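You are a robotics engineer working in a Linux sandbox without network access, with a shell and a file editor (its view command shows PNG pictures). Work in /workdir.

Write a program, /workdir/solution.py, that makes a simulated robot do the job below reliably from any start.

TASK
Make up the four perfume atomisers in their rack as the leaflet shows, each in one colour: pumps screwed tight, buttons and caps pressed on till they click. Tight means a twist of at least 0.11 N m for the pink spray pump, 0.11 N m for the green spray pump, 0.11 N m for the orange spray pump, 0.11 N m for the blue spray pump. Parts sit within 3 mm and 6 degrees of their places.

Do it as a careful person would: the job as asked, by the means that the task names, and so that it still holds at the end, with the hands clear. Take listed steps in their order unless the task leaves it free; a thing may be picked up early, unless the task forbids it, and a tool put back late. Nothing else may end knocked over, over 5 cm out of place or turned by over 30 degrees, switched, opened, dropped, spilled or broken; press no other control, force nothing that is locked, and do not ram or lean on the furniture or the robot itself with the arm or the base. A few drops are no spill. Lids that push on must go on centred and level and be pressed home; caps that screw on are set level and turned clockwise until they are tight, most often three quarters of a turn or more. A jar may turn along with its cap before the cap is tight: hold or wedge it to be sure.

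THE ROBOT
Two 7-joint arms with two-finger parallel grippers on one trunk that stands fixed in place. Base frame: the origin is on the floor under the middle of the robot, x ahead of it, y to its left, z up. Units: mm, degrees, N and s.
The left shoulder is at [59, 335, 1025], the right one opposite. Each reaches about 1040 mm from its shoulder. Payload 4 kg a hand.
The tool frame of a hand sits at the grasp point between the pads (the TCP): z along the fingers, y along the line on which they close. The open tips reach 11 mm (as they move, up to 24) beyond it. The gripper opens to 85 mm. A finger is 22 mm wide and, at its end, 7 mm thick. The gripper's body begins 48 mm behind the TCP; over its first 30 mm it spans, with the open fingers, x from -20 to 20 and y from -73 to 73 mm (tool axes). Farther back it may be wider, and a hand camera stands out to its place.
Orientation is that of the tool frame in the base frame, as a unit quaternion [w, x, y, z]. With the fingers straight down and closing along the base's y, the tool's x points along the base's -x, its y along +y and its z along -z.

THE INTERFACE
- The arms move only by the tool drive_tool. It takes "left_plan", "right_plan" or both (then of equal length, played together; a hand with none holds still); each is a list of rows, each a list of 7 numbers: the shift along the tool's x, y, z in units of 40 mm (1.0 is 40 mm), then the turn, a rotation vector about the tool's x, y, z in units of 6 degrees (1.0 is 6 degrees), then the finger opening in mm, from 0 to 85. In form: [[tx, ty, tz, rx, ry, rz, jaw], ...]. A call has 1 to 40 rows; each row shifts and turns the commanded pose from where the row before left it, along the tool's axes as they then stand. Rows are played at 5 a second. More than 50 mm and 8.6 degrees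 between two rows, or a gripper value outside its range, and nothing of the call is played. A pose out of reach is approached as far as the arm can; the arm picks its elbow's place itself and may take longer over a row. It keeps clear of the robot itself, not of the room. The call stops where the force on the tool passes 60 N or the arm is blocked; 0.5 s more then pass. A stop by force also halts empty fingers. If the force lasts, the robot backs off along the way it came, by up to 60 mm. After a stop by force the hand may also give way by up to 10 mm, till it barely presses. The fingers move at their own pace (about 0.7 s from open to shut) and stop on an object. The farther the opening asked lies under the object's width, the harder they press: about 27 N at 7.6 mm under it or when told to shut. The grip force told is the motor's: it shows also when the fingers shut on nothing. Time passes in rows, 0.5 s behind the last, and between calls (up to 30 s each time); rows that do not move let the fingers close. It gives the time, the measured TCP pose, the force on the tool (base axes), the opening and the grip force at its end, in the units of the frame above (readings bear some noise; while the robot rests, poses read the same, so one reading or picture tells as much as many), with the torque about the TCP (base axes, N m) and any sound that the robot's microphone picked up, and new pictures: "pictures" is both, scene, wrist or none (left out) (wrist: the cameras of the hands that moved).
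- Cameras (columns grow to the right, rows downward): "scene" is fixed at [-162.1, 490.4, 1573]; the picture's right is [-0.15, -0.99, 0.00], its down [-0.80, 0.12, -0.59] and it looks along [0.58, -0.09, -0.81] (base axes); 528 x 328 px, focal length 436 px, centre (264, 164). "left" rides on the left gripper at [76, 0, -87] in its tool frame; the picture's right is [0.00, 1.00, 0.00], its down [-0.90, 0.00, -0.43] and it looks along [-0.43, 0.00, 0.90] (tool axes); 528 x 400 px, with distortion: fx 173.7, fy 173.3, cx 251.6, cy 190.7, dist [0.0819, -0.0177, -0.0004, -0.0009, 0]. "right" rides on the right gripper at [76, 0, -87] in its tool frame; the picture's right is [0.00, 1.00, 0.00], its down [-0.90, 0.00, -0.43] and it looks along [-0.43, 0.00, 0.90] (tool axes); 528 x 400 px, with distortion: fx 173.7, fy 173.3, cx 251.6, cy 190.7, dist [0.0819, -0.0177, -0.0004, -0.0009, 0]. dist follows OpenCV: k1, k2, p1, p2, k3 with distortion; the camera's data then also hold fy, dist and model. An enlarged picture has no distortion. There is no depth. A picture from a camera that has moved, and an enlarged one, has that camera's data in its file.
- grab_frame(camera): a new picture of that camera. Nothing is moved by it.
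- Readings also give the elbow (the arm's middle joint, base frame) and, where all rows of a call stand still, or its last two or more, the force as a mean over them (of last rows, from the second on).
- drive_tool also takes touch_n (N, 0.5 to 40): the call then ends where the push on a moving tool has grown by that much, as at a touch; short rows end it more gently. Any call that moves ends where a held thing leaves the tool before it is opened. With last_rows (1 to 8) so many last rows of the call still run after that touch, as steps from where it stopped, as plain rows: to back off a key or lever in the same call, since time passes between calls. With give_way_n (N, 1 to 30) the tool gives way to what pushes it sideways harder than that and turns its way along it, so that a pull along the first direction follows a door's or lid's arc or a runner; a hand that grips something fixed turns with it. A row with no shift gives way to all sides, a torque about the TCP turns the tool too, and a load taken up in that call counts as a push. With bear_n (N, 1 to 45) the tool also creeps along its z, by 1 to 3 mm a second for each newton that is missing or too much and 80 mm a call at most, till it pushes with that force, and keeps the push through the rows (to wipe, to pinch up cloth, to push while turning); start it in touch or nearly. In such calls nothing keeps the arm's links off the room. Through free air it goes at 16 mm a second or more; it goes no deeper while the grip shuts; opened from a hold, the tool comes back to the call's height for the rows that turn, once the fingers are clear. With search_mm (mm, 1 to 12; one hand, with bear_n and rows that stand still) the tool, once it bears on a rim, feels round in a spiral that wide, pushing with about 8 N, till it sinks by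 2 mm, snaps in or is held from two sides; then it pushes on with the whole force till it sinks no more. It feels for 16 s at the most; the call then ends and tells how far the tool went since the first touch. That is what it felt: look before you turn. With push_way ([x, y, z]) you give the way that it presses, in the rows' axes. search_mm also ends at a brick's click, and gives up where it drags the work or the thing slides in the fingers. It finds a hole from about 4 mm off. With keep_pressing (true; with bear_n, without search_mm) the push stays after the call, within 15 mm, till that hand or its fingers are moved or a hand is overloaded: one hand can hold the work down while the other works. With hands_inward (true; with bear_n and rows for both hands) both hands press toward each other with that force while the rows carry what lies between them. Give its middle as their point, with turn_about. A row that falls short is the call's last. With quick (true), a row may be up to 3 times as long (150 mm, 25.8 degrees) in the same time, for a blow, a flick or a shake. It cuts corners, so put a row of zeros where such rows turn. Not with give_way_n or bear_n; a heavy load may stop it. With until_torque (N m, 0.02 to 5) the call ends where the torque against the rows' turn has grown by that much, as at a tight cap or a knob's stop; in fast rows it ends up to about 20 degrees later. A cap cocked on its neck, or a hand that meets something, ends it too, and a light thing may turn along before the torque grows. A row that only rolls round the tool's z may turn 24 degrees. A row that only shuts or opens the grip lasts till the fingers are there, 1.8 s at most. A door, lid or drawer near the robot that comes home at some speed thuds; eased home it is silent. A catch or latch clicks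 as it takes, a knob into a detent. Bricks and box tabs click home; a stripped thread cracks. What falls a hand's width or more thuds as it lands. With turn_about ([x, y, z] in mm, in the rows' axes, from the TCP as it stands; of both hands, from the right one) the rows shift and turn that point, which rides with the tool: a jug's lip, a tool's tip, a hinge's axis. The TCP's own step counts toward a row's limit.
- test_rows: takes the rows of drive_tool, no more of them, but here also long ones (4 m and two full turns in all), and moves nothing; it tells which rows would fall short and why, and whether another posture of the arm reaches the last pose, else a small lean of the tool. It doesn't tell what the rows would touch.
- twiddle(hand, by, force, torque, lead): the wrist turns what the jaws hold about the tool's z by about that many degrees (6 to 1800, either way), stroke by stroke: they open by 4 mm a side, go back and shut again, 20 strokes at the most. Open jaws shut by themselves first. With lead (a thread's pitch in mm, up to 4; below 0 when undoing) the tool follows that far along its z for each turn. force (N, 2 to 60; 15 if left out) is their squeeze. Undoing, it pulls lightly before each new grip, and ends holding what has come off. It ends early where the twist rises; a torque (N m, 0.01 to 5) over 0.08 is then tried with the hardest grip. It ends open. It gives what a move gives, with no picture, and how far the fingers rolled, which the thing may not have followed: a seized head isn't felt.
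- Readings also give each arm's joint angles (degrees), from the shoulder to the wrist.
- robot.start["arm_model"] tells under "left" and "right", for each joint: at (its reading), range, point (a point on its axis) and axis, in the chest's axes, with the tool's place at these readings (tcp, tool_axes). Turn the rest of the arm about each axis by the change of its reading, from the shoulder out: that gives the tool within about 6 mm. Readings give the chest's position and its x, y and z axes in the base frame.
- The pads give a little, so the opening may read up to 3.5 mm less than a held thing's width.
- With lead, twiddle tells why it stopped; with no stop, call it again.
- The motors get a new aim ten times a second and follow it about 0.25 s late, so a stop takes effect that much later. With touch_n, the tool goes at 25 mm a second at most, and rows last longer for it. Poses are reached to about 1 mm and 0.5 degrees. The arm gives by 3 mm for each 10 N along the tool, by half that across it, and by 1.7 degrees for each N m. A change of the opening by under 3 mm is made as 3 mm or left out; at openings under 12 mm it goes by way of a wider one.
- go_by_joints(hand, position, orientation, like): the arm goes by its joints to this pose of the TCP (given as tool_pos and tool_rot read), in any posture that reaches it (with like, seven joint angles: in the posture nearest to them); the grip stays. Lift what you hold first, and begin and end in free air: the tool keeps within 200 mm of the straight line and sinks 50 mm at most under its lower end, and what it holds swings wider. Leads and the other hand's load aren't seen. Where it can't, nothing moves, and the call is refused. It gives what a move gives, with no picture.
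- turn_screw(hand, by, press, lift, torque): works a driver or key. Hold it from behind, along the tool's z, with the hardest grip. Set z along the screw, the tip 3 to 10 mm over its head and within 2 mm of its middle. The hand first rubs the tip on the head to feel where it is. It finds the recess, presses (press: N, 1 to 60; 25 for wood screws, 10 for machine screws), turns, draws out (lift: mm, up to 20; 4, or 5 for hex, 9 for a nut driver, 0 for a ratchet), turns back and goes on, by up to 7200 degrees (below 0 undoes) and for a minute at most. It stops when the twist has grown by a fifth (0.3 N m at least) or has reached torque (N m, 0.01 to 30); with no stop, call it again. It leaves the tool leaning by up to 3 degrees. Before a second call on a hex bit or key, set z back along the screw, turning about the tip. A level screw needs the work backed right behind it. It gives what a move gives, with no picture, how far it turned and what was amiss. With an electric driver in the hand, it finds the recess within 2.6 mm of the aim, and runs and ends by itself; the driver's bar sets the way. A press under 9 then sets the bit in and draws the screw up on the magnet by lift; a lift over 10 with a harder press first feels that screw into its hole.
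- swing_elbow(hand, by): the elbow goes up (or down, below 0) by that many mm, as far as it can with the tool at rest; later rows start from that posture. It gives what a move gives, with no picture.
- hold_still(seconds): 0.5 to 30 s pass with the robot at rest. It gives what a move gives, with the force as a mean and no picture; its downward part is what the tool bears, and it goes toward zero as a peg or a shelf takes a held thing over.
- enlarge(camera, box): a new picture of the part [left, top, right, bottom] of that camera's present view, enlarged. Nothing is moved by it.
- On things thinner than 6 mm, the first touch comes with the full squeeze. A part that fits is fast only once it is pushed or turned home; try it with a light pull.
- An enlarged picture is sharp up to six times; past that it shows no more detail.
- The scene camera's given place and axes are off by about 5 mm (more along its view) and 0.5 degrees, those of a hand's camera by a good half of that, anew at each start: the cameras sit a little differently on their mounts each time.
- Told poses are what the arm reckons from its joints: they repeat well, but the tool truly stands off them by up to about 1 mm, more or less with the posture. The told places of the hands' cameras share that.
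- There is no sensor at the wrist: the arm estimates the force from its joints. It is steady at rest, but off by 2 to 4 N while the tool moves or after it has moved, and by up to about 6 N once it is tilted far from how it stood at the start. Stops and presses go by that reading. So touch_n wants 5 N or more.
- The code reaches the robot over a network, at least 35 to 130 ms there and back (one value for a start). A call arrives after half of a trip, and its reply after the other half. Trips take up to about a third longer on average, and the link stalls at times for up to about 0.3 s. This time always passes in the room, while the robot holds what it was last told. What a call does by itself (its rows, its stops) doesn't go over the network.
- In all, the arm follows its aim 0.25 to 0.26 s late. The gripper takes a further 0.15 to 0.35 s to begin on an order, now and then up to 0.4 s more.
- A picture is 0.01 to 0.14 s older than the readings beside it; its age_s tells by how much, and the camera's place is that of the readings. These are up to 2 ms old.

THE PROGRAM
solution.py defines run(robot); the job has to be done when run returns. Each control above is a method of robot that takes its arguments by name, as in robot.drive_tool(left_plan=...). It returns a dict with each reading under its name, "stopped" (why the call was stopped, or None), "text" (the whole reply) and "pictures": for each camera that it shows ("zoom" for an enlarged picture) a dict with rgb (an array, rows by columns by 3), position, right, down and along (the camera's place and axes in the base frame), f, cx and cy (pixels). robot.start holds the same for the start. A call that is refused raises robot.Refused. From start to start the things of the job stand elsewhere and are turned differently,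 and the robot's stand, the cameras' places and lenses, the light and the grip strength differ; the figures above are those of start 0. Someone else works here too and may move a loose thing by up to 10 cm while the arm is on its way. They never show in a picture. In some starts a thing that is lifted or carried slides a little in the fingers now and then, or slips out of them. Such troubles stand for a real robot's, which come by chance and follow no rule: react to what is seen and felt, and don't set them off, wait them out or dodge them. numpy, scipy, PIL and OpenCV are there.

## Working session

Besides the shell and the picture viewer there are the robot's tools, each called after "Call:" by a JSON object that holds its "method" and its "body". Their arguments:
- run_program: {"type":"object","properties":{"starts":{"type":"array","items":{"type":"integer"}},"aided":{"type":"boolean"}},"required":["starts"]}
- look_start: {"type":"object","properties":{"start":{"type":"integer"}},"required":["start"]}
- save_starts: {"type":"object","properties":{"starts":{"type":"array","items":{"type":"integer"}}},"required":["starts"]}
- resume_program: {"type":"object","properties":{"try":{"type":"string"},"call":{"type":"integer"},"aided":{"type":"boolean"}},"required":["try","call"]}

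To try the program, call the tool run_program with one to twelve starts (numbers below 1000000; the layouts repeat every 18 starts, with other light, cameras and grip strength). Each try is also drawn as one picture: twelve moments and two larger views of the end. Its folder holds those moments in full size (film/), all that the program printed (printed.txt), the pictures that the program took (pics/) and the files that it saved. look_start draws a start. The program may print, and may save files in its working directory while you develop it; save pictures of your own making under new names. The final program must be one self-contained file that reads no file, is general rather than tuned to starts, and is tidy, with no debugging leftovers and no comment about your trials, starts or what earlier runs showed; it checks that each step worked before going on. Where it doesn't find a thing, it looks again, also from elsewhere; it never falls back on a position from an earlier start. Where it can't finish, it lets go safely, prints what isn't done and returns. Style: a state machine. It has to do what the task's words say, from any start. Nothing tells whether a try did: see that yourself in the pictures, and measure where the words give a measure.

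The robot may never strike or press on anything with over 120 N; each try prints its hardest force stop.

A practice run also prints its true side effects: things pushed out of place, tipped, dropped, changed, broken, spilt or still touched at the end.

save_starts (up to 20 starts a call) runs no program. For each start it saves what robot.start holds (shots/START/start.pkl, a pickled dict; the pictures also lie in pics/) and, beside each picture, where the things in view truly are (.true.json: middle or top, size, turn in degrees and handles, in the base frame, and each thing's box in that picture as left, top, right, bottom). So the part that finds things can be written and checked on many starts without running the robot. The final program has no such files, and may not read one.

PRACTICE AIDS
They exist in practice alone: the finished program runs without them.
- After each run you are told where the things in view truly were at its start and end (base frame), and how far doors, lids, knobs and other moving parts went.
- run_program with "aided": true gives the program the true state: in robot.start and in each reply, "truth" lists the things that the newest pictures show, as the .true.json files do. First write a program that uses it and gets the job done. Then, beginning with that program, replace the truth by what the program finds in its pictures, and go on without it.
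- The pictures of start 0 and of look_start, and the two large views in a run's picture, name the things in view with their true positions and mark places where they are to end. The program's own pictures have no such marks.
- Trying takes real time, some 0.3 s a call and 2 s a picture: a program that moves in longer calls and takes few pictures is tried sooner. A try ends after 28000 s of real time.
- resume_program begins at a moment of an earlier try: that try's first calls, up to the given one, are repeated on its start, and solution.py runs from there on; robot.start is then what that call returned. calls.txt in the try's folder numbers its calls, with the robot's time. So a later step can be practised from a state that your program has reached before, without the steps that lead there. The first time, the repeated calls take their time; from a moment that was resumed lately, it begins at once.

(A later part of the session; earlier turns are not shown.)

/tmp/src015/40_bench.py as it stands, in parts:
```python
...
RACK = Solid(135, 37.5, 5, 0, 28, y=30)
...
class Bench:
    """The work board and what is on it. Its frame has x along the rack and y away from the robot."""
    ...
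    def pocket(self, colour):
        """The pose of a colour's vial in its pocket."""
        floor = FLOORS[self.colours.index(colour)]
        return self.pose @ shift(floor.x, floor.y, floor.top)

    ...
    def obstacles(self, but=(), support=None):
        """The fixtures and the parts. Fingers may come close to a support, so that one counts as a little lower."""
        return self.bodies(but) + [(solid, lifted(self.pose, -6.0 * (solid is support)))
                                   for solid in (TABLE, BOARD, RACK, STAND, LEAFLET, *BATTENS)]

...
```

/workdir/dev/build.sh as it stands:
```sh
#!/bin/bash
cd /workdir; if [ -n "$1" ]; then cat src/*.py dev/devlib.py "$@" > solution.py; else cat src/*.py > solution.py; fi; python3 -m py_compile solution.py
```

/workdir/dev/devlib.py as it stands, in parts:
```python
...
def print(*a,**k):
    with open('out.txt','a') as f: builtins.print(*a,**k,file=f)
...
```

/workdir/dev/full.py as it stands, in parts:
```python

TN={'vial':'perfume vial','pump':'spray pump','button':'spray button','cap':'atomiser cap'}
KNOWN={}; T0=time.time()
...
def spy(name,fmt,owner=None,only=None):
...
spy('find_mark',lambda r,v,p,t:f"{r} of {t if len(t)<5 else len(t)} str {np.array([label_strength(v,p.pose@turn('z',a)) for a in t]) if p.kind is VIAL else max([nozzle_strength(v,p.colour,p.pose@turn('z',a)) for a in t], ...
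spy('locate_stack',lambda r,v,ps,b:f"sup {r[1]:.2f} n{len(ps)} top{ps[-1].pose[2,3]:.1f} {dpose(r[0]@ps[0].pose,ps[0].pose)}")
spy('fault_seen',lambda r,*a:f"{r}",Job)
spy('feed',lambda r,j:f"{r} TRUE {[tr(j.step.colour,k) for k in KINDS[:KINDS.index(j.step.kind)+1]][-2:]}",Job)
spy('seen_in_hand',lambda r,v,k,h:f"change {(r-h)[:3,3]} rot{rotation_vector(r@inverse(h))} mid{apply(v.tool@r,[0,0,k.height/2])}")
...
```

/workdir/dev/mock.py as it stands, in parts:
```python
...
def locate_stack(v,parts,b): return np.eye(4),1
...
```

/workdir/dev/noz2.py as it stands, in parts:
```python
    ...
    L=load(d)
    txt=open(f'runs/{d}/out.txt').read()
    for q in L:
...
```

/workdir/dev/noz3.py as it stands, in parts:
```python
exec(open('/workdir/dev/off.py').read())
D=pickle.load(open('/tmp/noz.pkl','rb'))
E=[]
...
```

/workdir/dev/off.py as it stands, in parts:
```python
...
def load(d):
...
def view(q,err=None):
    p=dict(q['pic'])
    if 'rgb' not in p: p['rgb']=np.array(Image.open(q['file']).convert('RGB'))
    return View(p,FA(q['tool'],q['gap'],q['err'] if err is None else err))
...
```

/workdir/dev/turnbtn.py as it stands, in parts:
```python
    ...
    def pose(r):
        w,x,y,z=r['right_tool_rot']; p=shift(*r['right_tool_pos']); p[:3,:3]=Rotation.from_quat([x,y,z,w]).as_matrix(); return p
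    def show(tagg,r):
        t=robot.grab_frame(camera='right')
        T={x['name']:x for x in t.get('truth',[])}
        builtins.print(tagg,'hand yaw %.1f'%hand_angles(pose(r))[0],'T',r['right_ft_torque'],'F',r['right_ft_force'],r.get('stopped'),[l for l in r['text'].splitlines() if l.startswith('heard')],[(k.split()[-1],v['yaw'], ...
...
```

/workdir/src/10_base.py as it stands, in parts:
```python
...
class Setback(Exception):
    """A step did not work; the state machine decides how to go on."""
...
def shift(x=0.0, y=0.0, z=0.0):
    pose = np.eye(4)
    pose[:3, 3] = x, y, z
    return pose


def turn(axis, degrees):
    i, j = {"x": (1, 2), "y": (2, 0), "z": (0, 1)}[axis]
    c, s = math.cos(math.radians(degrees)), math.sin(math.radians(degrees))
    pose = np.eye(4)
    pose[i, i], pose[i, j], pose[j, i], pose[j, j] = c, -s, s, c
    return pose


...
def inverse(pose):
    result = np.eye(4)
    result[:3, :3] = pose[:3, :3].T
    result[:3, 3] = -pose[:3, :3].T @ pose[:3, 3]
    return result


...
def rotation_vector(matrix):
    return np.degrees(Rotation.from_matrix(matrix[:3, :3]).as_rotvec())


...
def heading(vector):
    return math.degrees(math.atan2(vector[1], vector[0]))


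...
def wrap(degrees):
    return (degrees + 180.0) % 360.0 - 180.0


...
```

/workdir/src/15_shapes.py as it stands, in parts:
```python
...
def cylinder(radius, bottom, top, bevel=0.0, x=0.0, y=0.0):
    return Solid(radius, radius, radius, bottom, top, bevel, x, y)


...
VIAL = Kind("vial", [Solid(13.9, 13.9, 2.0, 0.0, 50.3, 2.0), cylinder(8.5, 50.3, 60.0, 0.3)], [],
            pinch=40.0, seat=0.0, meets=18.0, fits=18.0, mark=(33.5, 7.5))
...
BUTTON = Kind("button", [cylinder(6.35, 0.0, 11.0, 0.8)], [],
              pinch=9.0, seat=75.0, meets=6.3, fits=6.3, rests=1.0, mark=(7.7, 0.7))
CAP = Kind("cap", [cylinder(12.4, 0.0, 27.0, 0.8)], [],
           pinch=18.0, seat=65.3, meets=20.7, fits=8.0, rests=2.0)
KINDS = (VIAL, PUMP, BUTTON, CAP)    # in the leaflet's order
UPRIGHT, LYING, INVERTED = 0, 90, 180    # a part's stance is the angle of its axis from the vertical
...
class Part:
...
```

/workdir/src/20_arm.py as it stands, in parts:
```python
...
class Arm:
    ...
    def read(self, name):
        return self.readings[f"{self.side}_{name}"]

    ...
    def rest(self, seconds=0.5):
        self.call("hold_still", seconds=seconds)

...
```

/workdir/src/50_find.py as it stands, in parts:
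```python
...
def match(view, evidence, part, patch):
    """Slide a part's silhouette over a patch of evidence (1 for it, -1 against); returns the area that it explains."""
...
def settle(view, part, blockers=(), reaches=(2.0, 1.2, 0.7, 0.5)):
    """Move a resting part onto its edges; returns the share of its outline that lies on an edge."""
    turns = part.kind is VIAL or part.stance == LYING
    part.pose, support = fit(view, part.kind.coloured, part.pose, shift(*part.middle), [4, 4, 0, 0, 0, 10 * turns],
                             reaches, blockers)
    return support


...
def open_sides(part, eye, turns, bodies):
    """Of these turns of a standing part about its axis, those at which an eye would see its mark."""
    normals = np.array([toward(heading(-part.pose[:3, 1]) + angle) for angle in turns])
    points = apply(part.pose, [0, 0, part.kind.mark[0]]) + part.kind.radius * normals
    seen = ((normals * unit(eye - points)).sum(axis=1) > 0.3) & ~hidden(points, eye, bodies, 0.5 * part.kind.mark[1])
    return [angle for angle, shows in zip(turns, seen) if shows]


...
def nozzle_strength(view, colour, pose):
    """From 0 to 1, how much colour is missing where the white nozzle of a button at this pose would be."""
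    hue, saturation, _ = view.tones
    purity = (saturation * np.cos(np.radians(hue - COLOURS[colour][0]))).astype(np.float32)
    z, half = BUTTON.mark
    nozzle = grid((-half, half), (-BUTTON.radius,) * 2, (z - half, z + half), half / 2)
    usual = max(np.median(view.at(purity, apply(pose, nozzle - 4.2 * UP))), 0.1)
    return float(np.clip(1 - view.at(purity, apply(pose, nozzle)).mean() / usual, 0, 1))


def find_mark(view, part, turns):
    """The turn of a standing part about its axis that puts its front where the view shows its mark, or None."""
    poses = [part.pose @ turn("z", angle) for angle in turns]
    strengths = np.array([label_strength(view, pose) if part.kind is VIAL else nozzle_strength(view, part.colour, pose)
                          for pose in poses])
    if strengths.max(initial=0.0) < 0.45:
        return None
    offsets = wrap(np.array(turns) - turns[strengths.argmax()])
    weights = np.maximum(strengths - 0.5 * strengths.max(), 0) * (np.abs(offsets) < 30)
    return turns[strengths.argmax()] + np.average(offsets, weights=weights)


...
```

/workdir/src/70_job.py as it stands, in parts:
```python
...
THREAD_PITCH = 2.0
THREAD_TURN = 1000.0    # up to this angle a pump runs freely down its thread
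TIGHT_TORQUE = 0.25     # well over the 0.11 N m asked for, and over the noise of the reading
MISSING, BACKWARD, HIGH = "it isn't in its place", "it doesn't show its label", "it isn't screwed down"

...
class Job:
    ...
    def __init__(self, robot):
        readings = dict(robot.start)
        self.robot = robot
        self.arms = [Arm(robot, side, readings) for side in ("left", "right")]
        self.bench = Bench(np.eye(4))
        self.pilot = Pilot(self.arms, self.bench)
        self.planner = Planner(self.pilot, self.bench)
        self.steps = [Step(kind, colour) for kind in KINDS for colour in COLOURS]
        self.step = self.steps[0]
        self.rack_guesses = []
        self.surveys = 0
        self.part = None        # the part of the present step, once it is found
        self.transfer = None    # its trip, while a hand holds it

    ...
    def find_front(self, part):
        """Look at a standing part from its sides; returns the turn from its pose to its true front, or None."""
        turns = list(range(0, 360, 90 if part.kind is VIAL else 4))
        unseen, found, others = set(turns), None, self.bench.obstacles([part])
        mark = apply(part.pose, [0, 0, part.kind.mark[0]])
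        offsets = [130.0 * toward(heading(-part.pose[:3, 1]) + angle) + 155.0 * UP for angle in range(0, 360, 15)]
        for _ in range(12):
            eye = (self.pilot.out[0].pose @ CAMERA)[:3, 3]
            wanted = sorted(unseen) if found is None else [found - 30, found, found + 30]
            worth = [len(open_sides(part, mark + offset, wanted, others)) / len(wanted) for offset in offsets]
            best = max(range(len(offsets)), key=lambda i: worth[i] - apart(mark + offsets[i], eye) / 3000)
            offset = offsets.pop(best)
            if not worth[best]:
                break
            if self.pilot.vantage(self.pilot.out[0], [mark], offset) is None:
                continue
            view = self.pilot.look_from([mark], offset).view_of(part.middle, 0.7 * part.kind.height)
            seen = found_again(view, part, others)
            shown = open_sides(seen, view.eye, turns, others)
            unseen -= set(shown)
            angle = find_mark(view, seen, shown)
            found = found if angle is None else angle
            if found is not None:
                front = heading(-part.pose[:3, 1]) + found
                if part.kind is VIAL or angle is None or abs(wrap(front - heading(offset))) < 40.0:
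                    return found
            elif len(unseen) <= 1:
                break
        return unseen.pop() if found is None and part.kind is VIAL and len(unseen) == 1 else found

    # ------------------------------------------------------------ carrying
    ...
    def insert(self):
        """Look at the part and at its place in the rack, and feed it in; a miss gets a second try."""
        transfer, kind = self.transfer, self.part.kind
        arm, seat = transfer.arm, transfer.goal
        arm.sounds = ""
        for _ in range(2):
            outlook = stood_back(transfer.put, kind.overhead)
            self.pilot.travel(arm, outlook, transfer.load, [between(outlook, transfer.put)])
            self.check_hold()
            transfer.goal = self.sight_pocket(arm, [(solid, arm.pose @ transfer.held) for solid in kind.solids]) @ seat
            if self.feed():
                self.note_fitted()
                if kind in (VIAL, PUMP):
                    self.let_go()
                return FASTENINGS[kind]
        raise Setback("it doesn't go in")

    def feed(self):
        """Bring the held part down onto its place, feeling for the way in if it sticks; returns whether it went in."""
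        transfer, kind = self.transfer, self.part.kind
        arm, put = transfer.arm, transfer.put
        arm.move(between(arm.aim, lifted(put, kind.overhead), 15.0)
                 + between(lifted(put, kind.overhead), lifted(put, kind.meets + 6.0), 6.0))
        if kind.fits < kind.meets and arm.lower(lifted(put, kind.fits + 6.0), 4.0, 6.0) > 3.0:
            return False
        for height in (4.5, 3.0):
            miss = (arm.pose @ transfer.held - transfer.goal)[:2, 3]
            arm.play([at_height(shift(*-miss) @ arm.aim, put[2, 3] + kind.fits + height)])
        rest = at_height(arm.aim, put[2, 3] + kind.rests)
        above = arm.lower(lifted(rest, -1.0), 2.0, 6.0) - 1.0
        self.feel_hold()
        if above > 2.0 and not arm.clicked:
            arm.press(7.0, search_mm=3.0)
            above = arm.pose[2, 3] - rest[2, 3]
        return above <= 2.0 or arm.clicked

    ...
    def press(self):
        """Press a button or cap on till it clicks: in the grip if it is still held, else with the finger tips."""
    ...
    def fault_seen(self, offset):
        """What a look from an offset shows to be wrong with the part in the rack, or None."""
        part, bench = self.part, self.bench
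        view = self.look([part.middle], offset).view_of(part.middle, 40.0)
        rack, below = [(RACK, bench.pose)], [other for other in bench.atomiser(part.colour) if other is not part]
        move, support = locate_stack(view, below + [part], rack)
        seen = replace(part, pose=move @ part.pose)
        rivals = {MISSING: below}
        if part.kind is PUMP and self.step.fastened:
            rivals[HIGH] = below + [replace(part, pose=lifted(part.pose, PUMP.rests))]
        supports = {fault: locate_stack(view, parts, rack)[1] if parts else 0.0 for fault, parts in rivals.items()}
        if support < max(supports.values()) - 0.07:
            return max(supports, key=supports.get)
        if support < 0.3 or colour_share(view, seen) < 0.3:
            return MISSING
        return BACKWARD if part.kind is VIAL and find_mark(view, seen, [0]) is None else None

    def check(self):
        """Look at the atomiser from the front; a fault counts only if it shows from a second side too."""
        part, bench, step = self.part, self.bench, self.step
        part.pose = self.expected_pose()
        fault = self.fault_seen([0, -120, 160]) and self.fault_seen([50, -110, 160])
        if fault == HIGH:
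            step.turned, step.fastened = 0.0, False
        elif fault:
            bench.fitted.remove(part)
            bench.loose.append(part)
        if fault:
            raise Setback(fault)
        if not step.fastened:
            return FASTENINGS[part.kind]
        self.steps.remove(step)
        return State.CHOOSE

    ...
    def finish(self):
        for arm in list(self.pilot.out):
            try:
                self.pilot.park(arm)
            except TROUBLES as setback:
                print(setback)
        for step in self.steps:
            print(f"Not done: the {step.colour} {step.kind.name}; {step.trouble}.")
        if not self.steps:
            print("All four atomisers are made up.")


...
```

```bash
cd /workdir; cat > dev/snap.py <<'E'
import re,sys,glob,collections
C=collections.Counter()
for d in sorted(glob.glob(sys.argv[1])):
    st=None
    for l in open(d+'/out.txt'):
        m=re.match(r'== (\w+) (\w+) (\w+) t=',l)
        if m: st=m.groups()
        if 'heard' in l:
            o=re.search(r"\{'(\w+)': ([\d.]+)",l)
            C[st[2],st[0],o and o.groups(),'search' in l,re.search(r"heard: ([^']*)",l)[1]]+=1
        elif 'search_mm' in l: C[st[2],'search-no-sound']+=1
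for k,v in sorted(C.items(),key=str): print(k,v)
E
python3 dev/snap.py 'runs/01[56]_*'; for s in 4 10; do python3 dev/scr.py runs/016_start$s 2>&1 | tail -8 | cut -c1-250; done; cat dev/scr.py | head -20
```

```text
('button', 'insert', ('bear_n', '7.0'), True, 'snap') 14
('button', 'insert', ('touch_n', '6.0'), False, 'snap') 5
('button', 'press', ('bear_n', '14.0'), False, 'snap') 27
('button', 'search-no-sound') 6
('cap', 'insert', ('bear_n', '7.0'), True, 'snap') 1
('cap', 'press', ('bear_n', '14.0'), False, 'snap') 45
('cap', 'search-no-sound') 1
('pump', 'search-no-sound') 16
('vial', 'search-no-sound') 13
Traceback (most recent call last):
  File "/workdir/dev/scr.py", line 3, in <module>
    L=open(f'runs/{r}/out.txt').read().splitlines()
      ~~~~^^^^^^^^^^^^^^^^^^^^^
FileNotFoundError: [Errno 2] No such file or directory: 'runs/runs/016_start4/out.txt'
Traceback (most recent call last):
  File "/workdir/dev/scr.py", line 3, in <module>
    L=open(f'runs/{r}/out.txt').read().splitlines()
      ~~~~^^^^^^^^^^^^^^^^^^^^^
FileNotFoundError: [Errno 2] No such file or directory: 'runs/runs/016_start10/out.txt'
import re,sys
for r in sys.argv[1:]:
    L=open(f'runs/{r}/out.txt').read().splitlines()
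    def T(l):
        m=re.search(r' T \[([^\]]*)\] g (\S+) (\S+)',l); return (float(m[1].split()[2]),float(m[2]),float(m[3])) if m else (9,0,0)
    s=''
    for i,l in enumerate(L):
        if l.startswith('== screw'): s+=f'\n{r} {l} {L[i+1].strip()[15:]}\n   '
        if 'until_torque' in l:
            m=re.search(r'stopped in row (\d+)',l); n=re.search(r' n(\d+) ',l)[1]
            s+=f"{(m[1]+'/'+n) if m else '-'}:{(T(l)[0]-T(L[i-1])[0])*100:.0f},{(T(l)[0]-T(L[i+1])[0])*100:.0f} "
            g=T(l)[2]
        if 'SCREW' in l or l.startswith('== check') and 'pump' in l: s+=f' grip {g} | '+l
    print(s)
```

```bash
cd /workdir; cat > dev/feed.py <<'E'
import re,sys,glob,collections
import numpy as np
R=collections.defaultdict(list)
def vec(l,k): return np.array(re.search(' '+k+r' \[([^\]]*)\]',l)[1].split(),float)
for d in sorted(glob.glob(sys.argv[1])):
    L=open(d+'/out.txt').read().splitlines(); st=None
    for i,l in enumerate(L):
        m=re.match(r'== (\w+) (\w+) (\w+) t=',l)
        if m: st=m.groups()
        if '[feed<' in l:
            s='search_mm' in L[i-1]; t=L[i-2] if s else L[i-1]
            txt='%.1f'%(vec(t,'e')[2]-1)+('c' if 'snap' in t else '')+('' if 'stopped' in t else 'n')
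            if s:
                dt=float(re.search(r't=(\S+)',L[i-1])[1])-float(re.search(r't=(\S+)',t)[1])
                dp=vec(L[i-1],'p')-vec(t,'p')
                txt+='>S(%.1f,%.1f,%.0fs%s)'%(np.hypot(*dp[:2]),dp[2],dt,'c' if 'snap' in L[i-1] else '')
            if 'False' in l[:30]: txt+='FAIL'
            R[st[2],d[5:]].append(txt)
for k in sorted(R): print(*k,' '.join(R[k]))
E
python3 dev/feed.py 'runs/016_*'; python3 dev/scr.py 016_start4 016_start10 | cut -c1-200
```

```text
button 016_start10 3.9>S(0.4,-4.6,2sc) 0.4n 0.2n 4.3>S(1.0,-5.2,2sc)
button 016_start11 -1.1c 0.1n 0.9n 0.1n
button 016_start12 0.6n 4.1n>S(0.6,-5.2,2sc) 4.3>S(0.4,-5.3,3sc) 4.6>S(0.4,-5.4,3sc)
button 016_start17 4.2c 4.5>S(0.2,-5.0,2sc) 0.7 3.2c
button 016_start4 -0.3c 0.5n -0.5n 0.5n
button 016_start6 -0.1n -0.9n 0.4n 0.6n
button 016_start7 0.3n 0.0n 0.5n 0.2n
button 016_start8 5.1n>S(1.6,-6.2,12sc) 1.9n 0.3n 4.2>S(0.4,-5.4,3sc)
cap 016_start10 -0.3n -1.0n -0.5n -1.3n
cap 016_start11 -0.8n -0.8n -0.9n -0.7n
cap 016_start12 1.3n -0.9n -0.7n -0.5n
cap 016_start17 -0.8n -0.9n -0.9n -1.2n
cap 016_start4 -0.8n -0.9n -0.3n -0.8n
cap 016_start6 -0.8n -1.0n -1.1n -0.9n
cap 016_start7 0.1n -1.0n -0.7n -1.0n
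cap 016_start8 -0.8n -1.0n -0.9n -0.7n
pump 016_start10 0.1n 0.2n 3.9>S(3.1,-4.4,17s) 0.2n
pump 016_start11 0.2n -0.4n 0.2n 0.6n
pump 016_start12 3.8>S(1.7,-5.5,17s) 2.2n>S(1.0,-2.9,17s) -0.2 -0.1n
pump 016_start17 -0.1n 3.6>S(1.3,-5.4,17s) 0.2n 0.1n
pump 016_start4 0.3n 0.1n -1.0n 3.8>S(0.8,-4.4,17s)
pump 016_start6 0.2n -0.4n 3.7>S(1.6,-4.6,17s) 3.8>S(1.7,-4.7,17s)
pump 016_start7 3.8n>S(2.7,-5.0,17s) -0.0n 0.1n 0.1n
pump 016_start8 -0.0n 0.1n -0.1n 0.1n
vial 016_start10 -0.2n 0.1n 0.3 -0.1n
vial 016_start11 -1.5n 16.7>S(1.6,-16.1,18s) 0.0n 0.1n
vial 016_start12 0.2n 16.0>S(2.7,-15.9,10s) -0.1n 0.0n
vial 016_start17 -0.0n -0.2n 0.0n -0.1n
vial 016_start4 16.7>S(3.1,-16.2,8s) 0.5n 14.2>S(0.7,-16.1,18s) -1.6n
vial 016_start6 -0.2n 2.6>S(1.1,-0.1,17s)FAIL 2.6>S(0.5,0.0,17s)FAIL 0.1n 13.8>S(0.8,-16.3,3s) 0.5n
vial 016_start7 -0.0n 0.3n 14.3>S(1.0,-16.6,18s) -0.0n
vial 016_start8 16.2>S(2.9,-15.4,8s) 15.3>S(2.0,-15.9,10s) 0.0n 15.2>S(2.7,-15.9,8s)

016_start4 == screw pink pump t=288.8 wall=502 left [-16.  12.] stroke 90
   5/24:2,2 3/24:2,2  grip 44.9 | == check pink pump t=412.4 wall=779
016_start4 == screw green pump t=448.4 wall=840 left [-21.  12.] stroke 90
   3/24:21,1 6/24:-19,3  grip 44.7 | == check green pump t=572.0 wall=1120
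016_start4 == screw orange pump t=606.4 wall=1180 right [28. 20.] stroke 90
   14/24:24,1 4/24:6,0 3/24:4,-1  grip 44.6 | == check orange pump t=734.2 wall=1467
016_start4 == screw blue pump t=782.8 wall=1565 right [23. 12.] stroke 90
   6/24:3,1 4/24:-4,0  grip 44.4 | == check blue pump t=902.6 wall=1811

016_start10 == screw pink pump t=219.4 wall=340 right [-12.  12.] stroke 90
   5/24:-2,1 3/24:9,0  grip 39.0 | == check pink pump t=343.8 wall=647
016_start10 == screw green pump t=379.1 wall=703 right [-19.  12.] stroke 90
   6/24:-5,-1 6/24:-6,-4  grip 39.1 | == check green pump t=503.0 wall=1002
016_start10 == screw orange pump t=555.0 wall=1123 right [-25.  12.] stroke 90
   4/24:1,0 3/24:-9,0  grip 38.6 | == check orange pump t=677.6 wall=1416
016_start10 == screw blue pump t=709.9 wall=1468 right [-33.  12.] stroke 90
   3/24:-1,-1 3/24:14,1  grip 39.0 | == check blue pump t=831.6 wall=1710
```

```bash
cd /workdir; cat > dev/pumpyaw.py <<'E'
import re,sys,glob
for d in sorted(glob.glob(sys.argv[1])):
    L=open(d+'/out.txt').read().splitlines(); st=None; o=[]; fed={}
    for i,l in enumerate(L):
        m=re.match(r'== (\w+) (\w+) (\w+) t=',l)
        if m: st=m.groups()
        if st and st[2]=='pump':
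            if '[feed' in l:
                m=re.findall(r'\], (\S+), (\S+)\)',l); fed[st[1]]=(float(m[-1][0]),float(m[0][0]))
            if 'until_torque' in l:
                m=re.search(r'stopped in row (\d+)',l); o.append((m[1] if m else '-')+',')
            if l.startswith('   ->') and st[0]=='check':
                m=re.search(r'TRUE \(.*\], (\S+), (\S+)\)',l)
                o.append('=%+.0f   '%((fed[st[1]][0]-float(m[1])+180)%360-180))
    print(d[5:],''.join(o))
E
python3 dev/pumpyaw.py 'runs/01[56]_*'
```

```text
Traceback (most recent call last):
  File "/workdir/dev/pumpyaw.py", line 14, in <module>
    o.append('=%+.0f   '%((fed[st[1]][0]-float(m[1])+180)%360-180))
                           ~~~^^^^^^^
KeyError: 'pink'
```

```bash
cd /workdir; python3 dev/pumpyaw.py 'runs/016_*'; awk '/== screw pink pump/{f=1} f{print} /== check pink pump/{exit}' runs/016_start4/out.txt | tail -17 | sed -E 's/ q \[[^]]*\]//; s/ e \[[^]]*\]//' | cut -c1-190
```

```text
016_start10 5,3,=+0   6,6,=+1   4,3,=+0   3,3,=+1   
016_start11 3,6,=+0   10,2,=+0   4,3,=+0   3,4,=+1   
016_start12 7,5,=-1   3,3,=-2   7,8,=-1   9,10,=+2   
016_start17 3,7,=+1   5,3,=-9   2,3,=-8   2,8,=-2   
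016_start4 5,3,=-1   3,6,=+2   14,4,3,=+1   6,4,=+1   
016_start6 13,3,=+0   5,8,=+0   5,4,=+2   21,3,3,=+0   
016_start7 4,2,=+0   10,9,=+2   3,-,2,=+0   6,5,=+1   
016_start8 3,4,=+2   3,3,=+0   4,4,=+2   3,4,=+3   
  #205 drive l n1 t=386.7 p [721.8 144.3 844.9] F [ 1.9 -0.1 -0.1] T [-0.03  0.29  0.05] g 24.8 18.4  
  #206 drive l n12 t=389.7 p [722.8 148.2 844.6] F [-0.1 -2.3  1.3] T [ 0.04  0.21 -0.05] g 24.8 18.5  
  #207 drive l n1 t=390.8 p [722.8 148.2 844.6] F [ 1.1 -0.9  1.4] T [0.07 0.09 0.  ] g 35.2 0.0  
  #208 drive l n12 t=393.8 p [721.8 144.1 845.7] F [3.8 0.6 2. ] T [-0.24  0.58 -0.02] g 35.2 0.1  
  #209 drive l n1 t=394.9 p [721.7 144.  845.4] F [3.5 0.2 2. ] T [-0.23  0.59  0.02] g 24.8 17.7  
  #210 drive l n12 t=397.8 p [723.1 148.6 845. ] F [ 4.7 -2.2  0.6] T [-0.23  0.4   0.27] g 24.8 17.8  
  #211 drive l n1 t=399.0 p [723.1 148.6 845. ] F [ 2.5 -0.2  1.4] T [-0.11  0.42 -0.08] g 35.2 0.0  
  #212 drive l n12 t=402.1 p [721.7 143.9 845.3] F [2.2 0.2 0.2] T [-0.22  0.52  0.07] g 35.2 0.1  
  #213 drive l n1 t=403.4 p [721.5 143.7 845. ] F [ 1.8  0.1 -0.1] T [-0.12  0.51  0.09] g 24.4 44.6  
  #214 drive l n24 t=405.7 p [721.2 144.5 844.9] F [2.1 0.6 1.6] T [-0.23  0.5   0.11] g 24.8 45.2 {'until_torque': 0.25} ['stopped in row 5 (left hand): the torque grew by the amount asked;
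  #215 drive l n1 t=406.9 p [721.3 144.5 844.9] F [2.3 0.4 1.6] T [-0.25  0.5   0.09] g 35.2 0.1  
  #216 drive l n3 t=408.0 p [721.3 143.8 845.3] F [1.3 0.2 2.2] T [-0.21  0.37 -0.06] g 35.2 0.0  
  #217 drive l n1 t=409.2 p [721.3 143.7 845.3] F [1.5 0.4 2.5] T [-0.21  0.46 -0.03] g 24.8 44.7  
  #218 drive l n24 t=410.1 p [721.1 143.8 845.3] F [1.5 0.7 1.4] T [-0.17  0.36 -0.01] g 24.4 44.9 {'until_torque': 0.25} ['stopped in row 3 (left hand): the torque grew by the amount asked;
  #219 drive l n1 t=411.1 p [721.1 143.8 845.3] F [1.4 0.8 1.3] T [-0.16  0.36 -0.03] g 35.6 0.0  
  #220 drive l n4 t=412.4 p [721.3 144.4 885.8] F [2.1 0.7 0.3] T [-0.08  0.37  0.09] g 35.6 0.1  
== check pink pump t=412.4 wall=779
```

```bash
cd /workdir; rm -rf /tmp/src016; cp -r src /tmp/src016; python3 - <<'E'
import re
def sub(f,a,b):
    s=open(f).read(); assert s.count(a)==1,(f,a,s.count(a)); open(f,'w').write(s.replace(a,b))
sub('src/15_shapes.py','rests=1.0, mark=(7.7, 0.7))','rests=1.0, mark=(8.0, 0.7))')
sub('src/15_shapes.py','KINDS = (VIAL,','NOZZLE = cylinder(1.4, 0.0, 0.4)    # stands out of a button\'s front\nKINDS = (VIAL,')
sub('src/50_find.py','(-BUTTON.radius,) * 2, (z - half','(-BUTTON.radius - NOZZLE.top,) * 2, (z - half')
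sub('src/50_find.py','''def find_mark(view''','''def fit_nozzle(view, part, angle):
    """A button's turn, made exact on the edges of its nozzle; None if these don't show."""
    frame = part.pose @ turn("z", angle) @ shift(z=BUTTON.mark[0])
    guess = frame @ shift(y=-BUTTON.radius) @ turn("x", 90)
    seen, support = fit(view, [NOZZLE], guess, frame, [0, 0, 0.5, 0, 0, 10], (1.0, 0.7, 0.5, 0.4))
    return angle + rotation_vector(seen @ inverse(guess))[2] if support > 0.5 else None


def find_mark(view''')
sub('src/50_find.py','''    return turns[strengths.argmax()] + np.average(offsets, weights=weights)
''','''    angle = turns[strengths.argmax()] + np.average(offsets, weights=weights)
    return angle if part.kind is VIAL else fit_nozzle(view, part, angle)
''')
J='src/70_job.py'
sub(J,'THREAD_TURN = 1000.0    # up to this angle a pump runs freely down its thread','THREAD_TURN = 1100.0    # after this angle a pump has run down its thread')
sub(J,'''MISSING, BACKWARD, HIGH = "it isn't in its place", "it doesn't show its label", "it isn't screwed down"''','''MISSING, ASKEW, HIGH = "it isn't in its place", "it doesn't face the front", "it isn't screwed down"''')
sub(J,'''        unseen, found, others = set(turns), None, self.bench.obstacles([part])
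''','''        unseen, others = set(turns), self.bench.obstacles([part])
        found, least_slant = None, 180.0
''')
sub(J,'''            found = found if angle is None else angle
            if found is not None:
                front = heading(-part.pose[:3, 1]) + found
                if part.kind is VIAL or angle is None or abs(wrap(front - heading(offset))) < 40.0:
                    return found
            elif len(unseen) <= 1:
                break
''','''            slant = 180.0 if angle is None else abs(wrap(heading(-part.pose[:3, 1]) + angle - heading(offset)))
            if slant < least_slant:
                found, least_slant = angle, slant
                if part.kind is VIAL or slant < 40.0:
                    break
            elif found is not None or len(unseen) <= 1:
                break
''')
sub(J,'''        for _ in range(2):
            outlook''','''        for search in (3.0, 5.0):
            outlook''')
sub(J,'if self.feed():','if self.feed(search):')
sub(J,'def feed(self):','def feed(self, search):')
sub(J,'''            arm.press(7.0, search_mm=3.0)
            above = arm.pose[2, 3] - rest[2, 3]
        return above <= 2.0 or arm.clicked''','''            arm.press(7.0, search_mm=search)
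            above = arm.pose[2, 3] - rest[2, 3]
        return above <= (kind.fits - kind.rests) / 2 or arm.clicked''')
sub(J,'''        return BACKWARD if part.kind is VIAL and find_mark(view, seen, [0]) is None else None
''','''        if part.kind is BUTTON:
            settle(view, seen)
        angle = find_mark(view, seen, [0] if part.kind is VIAL else range(-20, 21, 4)) if part.kind.mark else 0.0
        return ASKEW if angle is None or abs(angle) > 6.0 else None
''')
sub(J,'''        if fault == HIGH:
            step.turned, step.fastened = 0.0, False
        elif fault:
            bench.fitted.remove(part)
            bench.loose.append(part)
        if fault:
            raise Setback(fault)
''','''        if fault == ASKEW and part.kind is BUTTON:    # on the stem it can't be turned any more
            self.flaws[str(part)] = fault
        elif fault == HIGH:
            step.turned, step.fastened = 0.0, False
            raise Setback(fault)
        elif fault:
            bench.fitted.remove(part)
            bench.loose.append(part)
            raise Setback(fault)
''')
sub(J,'''        self.rack_guesses = []
''','''        self.flaws = {}
        self.rack_guesses = []
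''')
sub(J,'''        for step in self.steps:
            print(f"Not done: the {step.colour} {step.kind.name}; {step.trouble}.")
        if not self.steps:
''','''        self.flaws.update({f"{step.colour} {step.kind.name}": step.trouble for step in self.steps})
        for name, trouble in self.flaws.items():
            print(f"Not done: the {name}; {trouble}.")
        if not self.flaws:
''')
sub('dev/full.py',"spy('feed',lambda r,j:","spy('feed',lambda r,j,*a:")
sub('dev/full.py',"spy('locate_stack'","spy('fit_nozzle',lambda r,v,p,a:f'{a:.1f} -> {r}')\nspy('locate_stack'")
E
cat > dev/noz4.py <<'E'
exec(open('/workdir/dev/off.py').read())
D=pickle.load(open('/tmp/noz.pkl','rb'))
E=[];false=0
_fit=fit
S=[]
def fit(*a,**k):
    r=_fit(*a,**k); S.append(r[1]); return r
for e in D:
    v=view(e['q']); rel=wrap(heading(v.eye-e['mid'])-(e['yaw']-90))
    part=Part(e['colour'],BUTTON,shift(*e['mid'])@shift(z=-5.5))
    a=find_mark(v,part,open_sides(part,v.eye,list(range(0,360,4)),[]))
    if abs(rel)<80 or a is not None: E.append((rel,np.nan if a is None else wrap(a-e['yaw']),S[-1]))
E=np.array(sorted(E)); print(' '.join('%3.0f'%x for x in E[:,0])); print(' '.join('%3.0f'%x for x in E[:,1])); print(' '.join('%3.0f'%(100*x) for x in E[:,2])); ok=abs(E[:,0])<45; print(np.sqrt(np.nanmean(E[ok,1]**2)))
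# the check pictures
for d in sorted(glob.glob('runs/016_*')):
    d=os.path.basename(d); L=load(d); txt=open(f'runs/{d}/out.txt').read()
    m=re.findall(r"board \[(.*?)\] (\S+) (\[.*\])",txt)[-1]
    b=Bench(shift(*np.array(m[0].split(),float))@turn('z',float(m[1])),eval(m[2])); o=[]
    for q in L:
        m2=re.match(r'check_(\w+)_button',q['tag'])
        if m2:
            c=m2[1]; v=view(q); ps=[Part(c,k,b.pocket(c)@shift(z=k.seat)) for k in KINDS[:3]]
            move,sup=locate_stack(v,ps,[(RACK,b.pose)]); seen=replace(ps[-1],pose=move@ps[-1].pose); s=settle(v,seen)
            a=find_mark(v,seen,range(-20,21,4))
            T={t['name']:t for t in q['truth']}
            o.append('%s/%.1f (%.2f %.2f)'%(None if a is None else '%.1f'%a,wrap(T[c+' spray button']['yaw']-float(m[1])),s,S[-1]))
    print(d,*o,sep='   ')
E
python3 dev/noz4.py
```

```text
-77 -75 -70 -69 -69 -65 -61 -59 -52 -50 -46 -43 -43 -35 -32 -31 -29 -27 -27 -23 -22 -22 -21 -18 -16 -15 -14 -13 -13  -8  -2   3   5   8  13  19  20  21  21  23  24  24  24  24  31  32  35  39  40  42  48  48  50  51  54  54  61  63  68  78  78
nan nan nan nan  -8   1   2   0   1   0  -1   0  -0   1  -0  -1  -1   1   1  -0  -2  -1   0  -0  -0   1   1  -1  -0  -0  -0  -0   0  -0  -1  -1   0   1   1   1  -0  -1  -2   0  -0   1  -1  -0  -1  -1   1  -2   1   1   1  -2   1  -1 nan nan nan
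100 100 100 100  55  72 100  87  90  99 100 100 100 100 100 100 100 100 100 100 100 100 100 100 100 100 100 100 100 100 100 100 100 100 100 100 100 100 100 100 100 100 100 100 100 100 100 100 100 100  88 100 100 100  95  88  92  74 100 100  74
0.7233921183467151
016_start10   2.9/2.8 (0.87 1.00)   -6.4/-5.2 (0.77 1.00)   -1.5/-1.2 (0.93 0.96)   3.7/3.8 (0.73 1.00)
016_start11   0.3/0.9 (0.97 1.00)   -1.2/-1.1 (0.93 1.00)   -4.0/-4.1 (0.93 1.00)   0.6/0.9 (0.97 1.00)
016_start12   3.3/3.1 (0.90 1.00)   -3.2/-2.9 (0.87 1.00)   1.4/2.1 (0.90 1.00)   1.9/2.1 (0.90 1.00)
016_start17   3.8/4.1 (0.87 1.00)   -1.3/-0.9 (0.97 1.00)   5.7/6.1 (0.93 1.00)   -1.2/-0.9 (0.93 1.00)
016_start4   -3.9/-2.8 (0.87 1.00)   -3.7/-2.8 (0.87 1.00)   2.9/3.2 (0.80 1.00)   3.3/3.2 (0.97 1.00)
016_start6   -3.1/-2.4 (0.80 1.00)   -0.9/-0.4 (0.90 0.88)   1.5/2.6 (0.73 0.54)   0.4/0.6 (0.77 0.79)
016_start7   -0.5/-0.3 (0.93 1.00)   2.1/1.7 (0.97 1.00)   1.6/1.7 (0.90 1.00)   -2.1/-2.3 (0.97 1.00)
016_start8   -1.3/-0.2 (0.59 1.00)   1.4/1.8 (0.53 1.00)   -0.5/-0.2 (0.73 0.75)   0.8/0.8 (0.90 1.00)
```

```bash
cd /workdir; python3 - <<'E'
def sub(f,a,b):
    s=open(f).read(); assert s.count(a)==1,(f,a,s.count(a)); open(f,'w').write(s.replace(a,b))
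sub('src/50_find.py','''made exact on the edges of its nozzle; None if these don't show."""''','''made more exact on the edges of its nozzle where these show well."""''')
sub('src/50_find.py','if support > 0.5 else None','if support > 0.7 else angle')
sub('src/70_job.py','''        return unseen.pop() if found is None and part.kind is VIAL and len(unseen) == 1 else found
''','''        if part.kind is BUTTON:
            return found if least_slant < 55.0 else None
        return unseen.pop() if found is None and len(unseen) == 1 else found
''')
E
cat dev/mockall.sh; sed -n 1,200p dev/mock.py | head -120
```

```text
cd /workdir; (python3 dev/mock.py 0 1 2 3 4 5 6 7 8 > /tmp/m1.txt 2>&1 &  python3 dev/mock.py 9 10 11 12 13 14 15 16 17 > /tmp/m2.txt 2>&1; wait); cat /tmp/m1.txt /tmp/m2.txt | uniq -c | grep -v "All four" | sed 's/array([^)]*)//'
exec(open('/workdir/dev/off.py').read())
import time,traceback,copy
from collections import Counter
VERB=int(os.environ.get('V',0))
def world(s):
    T={}
    for c in ['scene','left','right']:
        for t in json.load(open(f'/workdir/shots/{s}/pics/000_{c}.true.json'))['things']: T[t['name']]=t
    B=true_board(T); W=[]
    extra={(11,'green',BUTTON):(781,-73),(11,'pink',BUTTON):(785,-117)}
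    for k in KINDS:
        for c in COLOURS:
            n=[n for n in T if n.startswith(c) and n.endswith(k.name)]
            if not n:
                xy=extra.get((s,c,k),tuple(apply(B,[-240,-20,0])[:2])); W.append(Part(c,k,resting(k,0,[*xy,758],30),detail=5)); continue
            t=T[n[0]]; z=t['foot_top_z'][0]+(40 if k is PUMP else 0)
            W.append(Part(c,k,resting(k,t['tilt'],[*t['centre'][:2],round(z)],t['yaw']),detail=5))
    return B,W
class Ref(Exception): pass
class Robot:
    Refused=Ref
    def __init__(s,n):
        s.start=pickle.load(open(f'/workdir/shots/{n}/start.pkl','rb')); s.B,s.W=world(n); s.t=0; s.st=Counter()
        s.ch={a:Chain(s.start['arm_model'][a],np.array(s.start['chest position'])) for a in('left','right')}
        s.q={a:np.array(s.start[a+'_joint angles']) for a in s.ch}; s.gap={a:85. for a in s.ch}
        s.P={}
        for a in s.ch:
            w,x,y,z=s.start[a+'_tool_rot']; P=shift(*s.start[a+'_tool_pos']); P[:3,:3]=Rotation.from_quat([x,y,z,w]).as_matrix(); s.P[a]=P
        s.held=None; s.minm=99; s.minc=99; s.turn=0
    def reply(s,stopped=None,text=''):
        r=dict(stopped=stopped,text=text,pictures={'zoom':None})
        for a in s.ch:
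            x,y,z,w=Rotation.from_matrix(s.P[a][:3,:3]).as_quat()
            r.update({a+'_tool_pos':s.P[a][:3,3].copy(),a+'_tool_rot':[w,x,y,z],a+'_joint angles':s.q[a].copy(),a+'_finger_gap':s.gap[a]})
        return r
    def drive_tool(s,left_plan=None,right_plan=None,**o):
        a='left' if left_plan else 'right'; rows=left_plan or right_plan; s.t+=.7+.2*len(rows)
        if 'until_torque' in o:
            s.turn+=1
            return s.reply('torque')
        for r in rows:
            m=np.array(r[:6])*ROW_UNITS
            if np.linalg.norm(m[:3])>50 or np.linalg.norm(m[3:])>8.6: raise Ref(f'row {m}')
            s.P[a]=s.P[a]@twist(m); s.q[a],mg=s.ch[a].follow(s.q[a],[s.P[a]])
            if mg<s.minm: s.minm=mg; s.whereM=(STATE[0],a,s.q[a].round())
            if s.held and s.held[0]==a: s.held[1].pose=s.P[a]@s.held[2]
            c=apply(s.P[a],[0,0,PINCH]); near=[p for p in s.W if p.kind.coloured[0].distance(apply(inverse(p.pose),c))<8]
            if r[6]<s.gap[a] and near and r[6]<2*near[0].kind.radius and not s.held:
                p=min(near,key=lambda p:(-KINDS.index(p.kind))); s.gap[a]=width_of(p,hand_angles(s.P[a])[0]); s.held=(a,p,inverse(s.P[a])@p.pose)
            elif not(s.held and s.held[0]==a) or r[6]>s.gap[a]:
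                if s.held and s.held[0]==a:
                    p=s.held[1]; s.held=None
                    if p.stance==0: p.pose=shift(*p.pose[:3,3])@turn('z',heading(p.pose[:3,0]))
                s.gap[a]=r[6]
            bodies=[b for p in s.W if not(s.held and p is s.held[1]) for b in p.bodies]+[(x,s.B) for x in(RACK,LEAFLET,*BATTENS)]
            cl=clearance(apply(s.P[a],hand_cloud(round(s.gap[a]))),bodies)
            if s.held and s.held[0]==a:
                h=s.held[1]; cl=min(cl,clearance(apply(h.pose,h.kind.cloud[::2]),[b for p in s.W if p.colour!=h.colour for b in p.bodies]))
            if cl<s.minc: s.minc=cl; s.whereC=(STATE[0],a)
        return s.reply(text='heard: snap' if 'bear_n' in o else '')
    def hold_still(s,seconds): s.t+=seconds; return s.reply()
    def enlarge(s,**k): s.t+=.2; s.st['pic']+=1; return s.reply()
    def go_by_joints(s,hand,position,orientation,like):
        w,x,y,z=orientation; P=shift(*position); P[:3,:3]=Rotation.from_quat([x,y,z,w]).as_matrix()
        s.P[hand]=P; s.q[hand]=s.ch[hand].follow(like,[P,P])[0]; s.t+=8; s.st['swing'+('H' if s.held else '')]+=1
        if s.held: s.held[1].pose=P@s.held[2]
        return s.reply()
class View:
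    def __init__(s,p,arm=None):
        if arm: s.tool=arm.pose; s.eye=(arm.pose@CAMERA)[:3,3]
R=None; STATE=['']
def truep(part): return next(p for p in R.W if p.colour==part.colour and p.kind is part.kind)
def camera_offset(v): return np.zeros(3)
def guess_racks(v): return [(6,R.B)]
def slide_onto_edges(v,s,pose,*a): return pose
def fit(v,s,pose,*a,**k): return pose,1
def dot_colours(v,p): return list(COLOURS)
def colour_share(v,p): return 1
def points_backward(v,p): return False
def locate_stack(v,parts,b): return np.eye(4),1
def seen_in_hand(v,k,h): return h
def take_in(v,b):
    for p in R.W:
        if not any(f.colour==p.colour and f.kind is p.kind for f in b.fitted+b.loose):
            q=replace(p)
            if p.stance==0 and p.kind.mark: q.pose=p.pose@turn('z',90*(hash(p.colour)%4))
            b.loose.append(q)
def find_mark(v,p,turns):
    d=wrap(heading(truep(p).pose[:3,0])-heading(p.pose[:3,0]))
    return d if turns and min(abs(wrap(d-t)) for t in turns)<5 else None
def wrapstate(n):
    f=getattr(Job,n)
    def g(self):
        STATE[0]=f'{n} {self.step.colour} {self.step.kind.name}'; t=R.t; c=time.time()
        try: return f(self)
        finally:
            R.st[n]+=1; TT[n]+=R.t-t
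            if VERB>1 or VERB and n=='pick' and self.transfer:
                x=self.transfer
                print('  ',STATE[0],round(R.t-t),f'cpu{time.time()-c:.1f}',x and n=='pick' and (x.arm.side,x.final,np.round(hand_angles(x.pick)),np.round(hand_angles(x.put)),x.opening,round(x.cost),self.bench.local(x.goal[:3,3]).round()))
    setattr(Job,n,g)
for st in State: wrapstate(st.name.lower())
if __name__=='__main__':
  for n in map(int,sys.argv[1:]):
    R=Robot(n); TT=Counter(); c=time.time()
    if os.environ.get('MESS'):
        rng=np.random.default_rng(n+int(os.environ['MESS'])*100); b=Bench(R.B)
        for p in [R.W[i] for i in rng.permutation(16)[:6]]:
            for _ in range(200):
                pt=b.under(p.middle+rng.uniform(30,100)*toward(rng.uniform(0,360)))
                st=90 if p.kind is PUMP else rng.choice([0,0,90] if p.kind is VIAL else [0,90,180])
                pose=resting(p.kind,st,pt,rng.uniform(0,360)); cl=apply(pose,p.kind.cloud)
                if all(b.ground(x) is BOARD for x in cl[::9]) and clearance(cl,[x for o in R.W if o is not p for x in o.bodies]+[(x,R.B) for x in(RACK,STAND,*BATTENS)])>12: p.pose=pose; break
    try: run(R)
    except Exception: traceback.print_exc()
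    print(n,'t',round(R.t),'cpu',round(time.time()-c),'margin',round(R.minm,1),R.whereM,'clear',round(R.minc,1),R.whereC,{k:v for k,v in R.st.items() if k in('swing','swingH','set_down','pic','recover','survey')})
    if VERB: print({k:round(v) for k,v in TT.items()})
```

```bash
cd /workdir; bash dev/build.sh dev/full.py; python3 dev/mock.py 0 5 2>&1 | cut -c1-250
```

```text
All four atomisers are made up.
0 t 1167 cpu 22 margin 10.8 ('seek pink button', 'left', array([-95.,  17., -59., 140.,  24.,  26.,   9.])) clear 2.0 ('screw blue pump', 'left') {'pic': 131, 'survey': 1, 'swing': 3, 'set_down': 2}
All four atomisers are made up.
5 t 1192 cpu 18 margin 11.6 ('insert orange vial', 'left', array([ 30.,  70.,  -9.,  14.,  14.,  88., -32.])) clear 1.5 ('screw green pump', 'right') {'pic': 141, 'survey': 1, 'set_down': 2}
```

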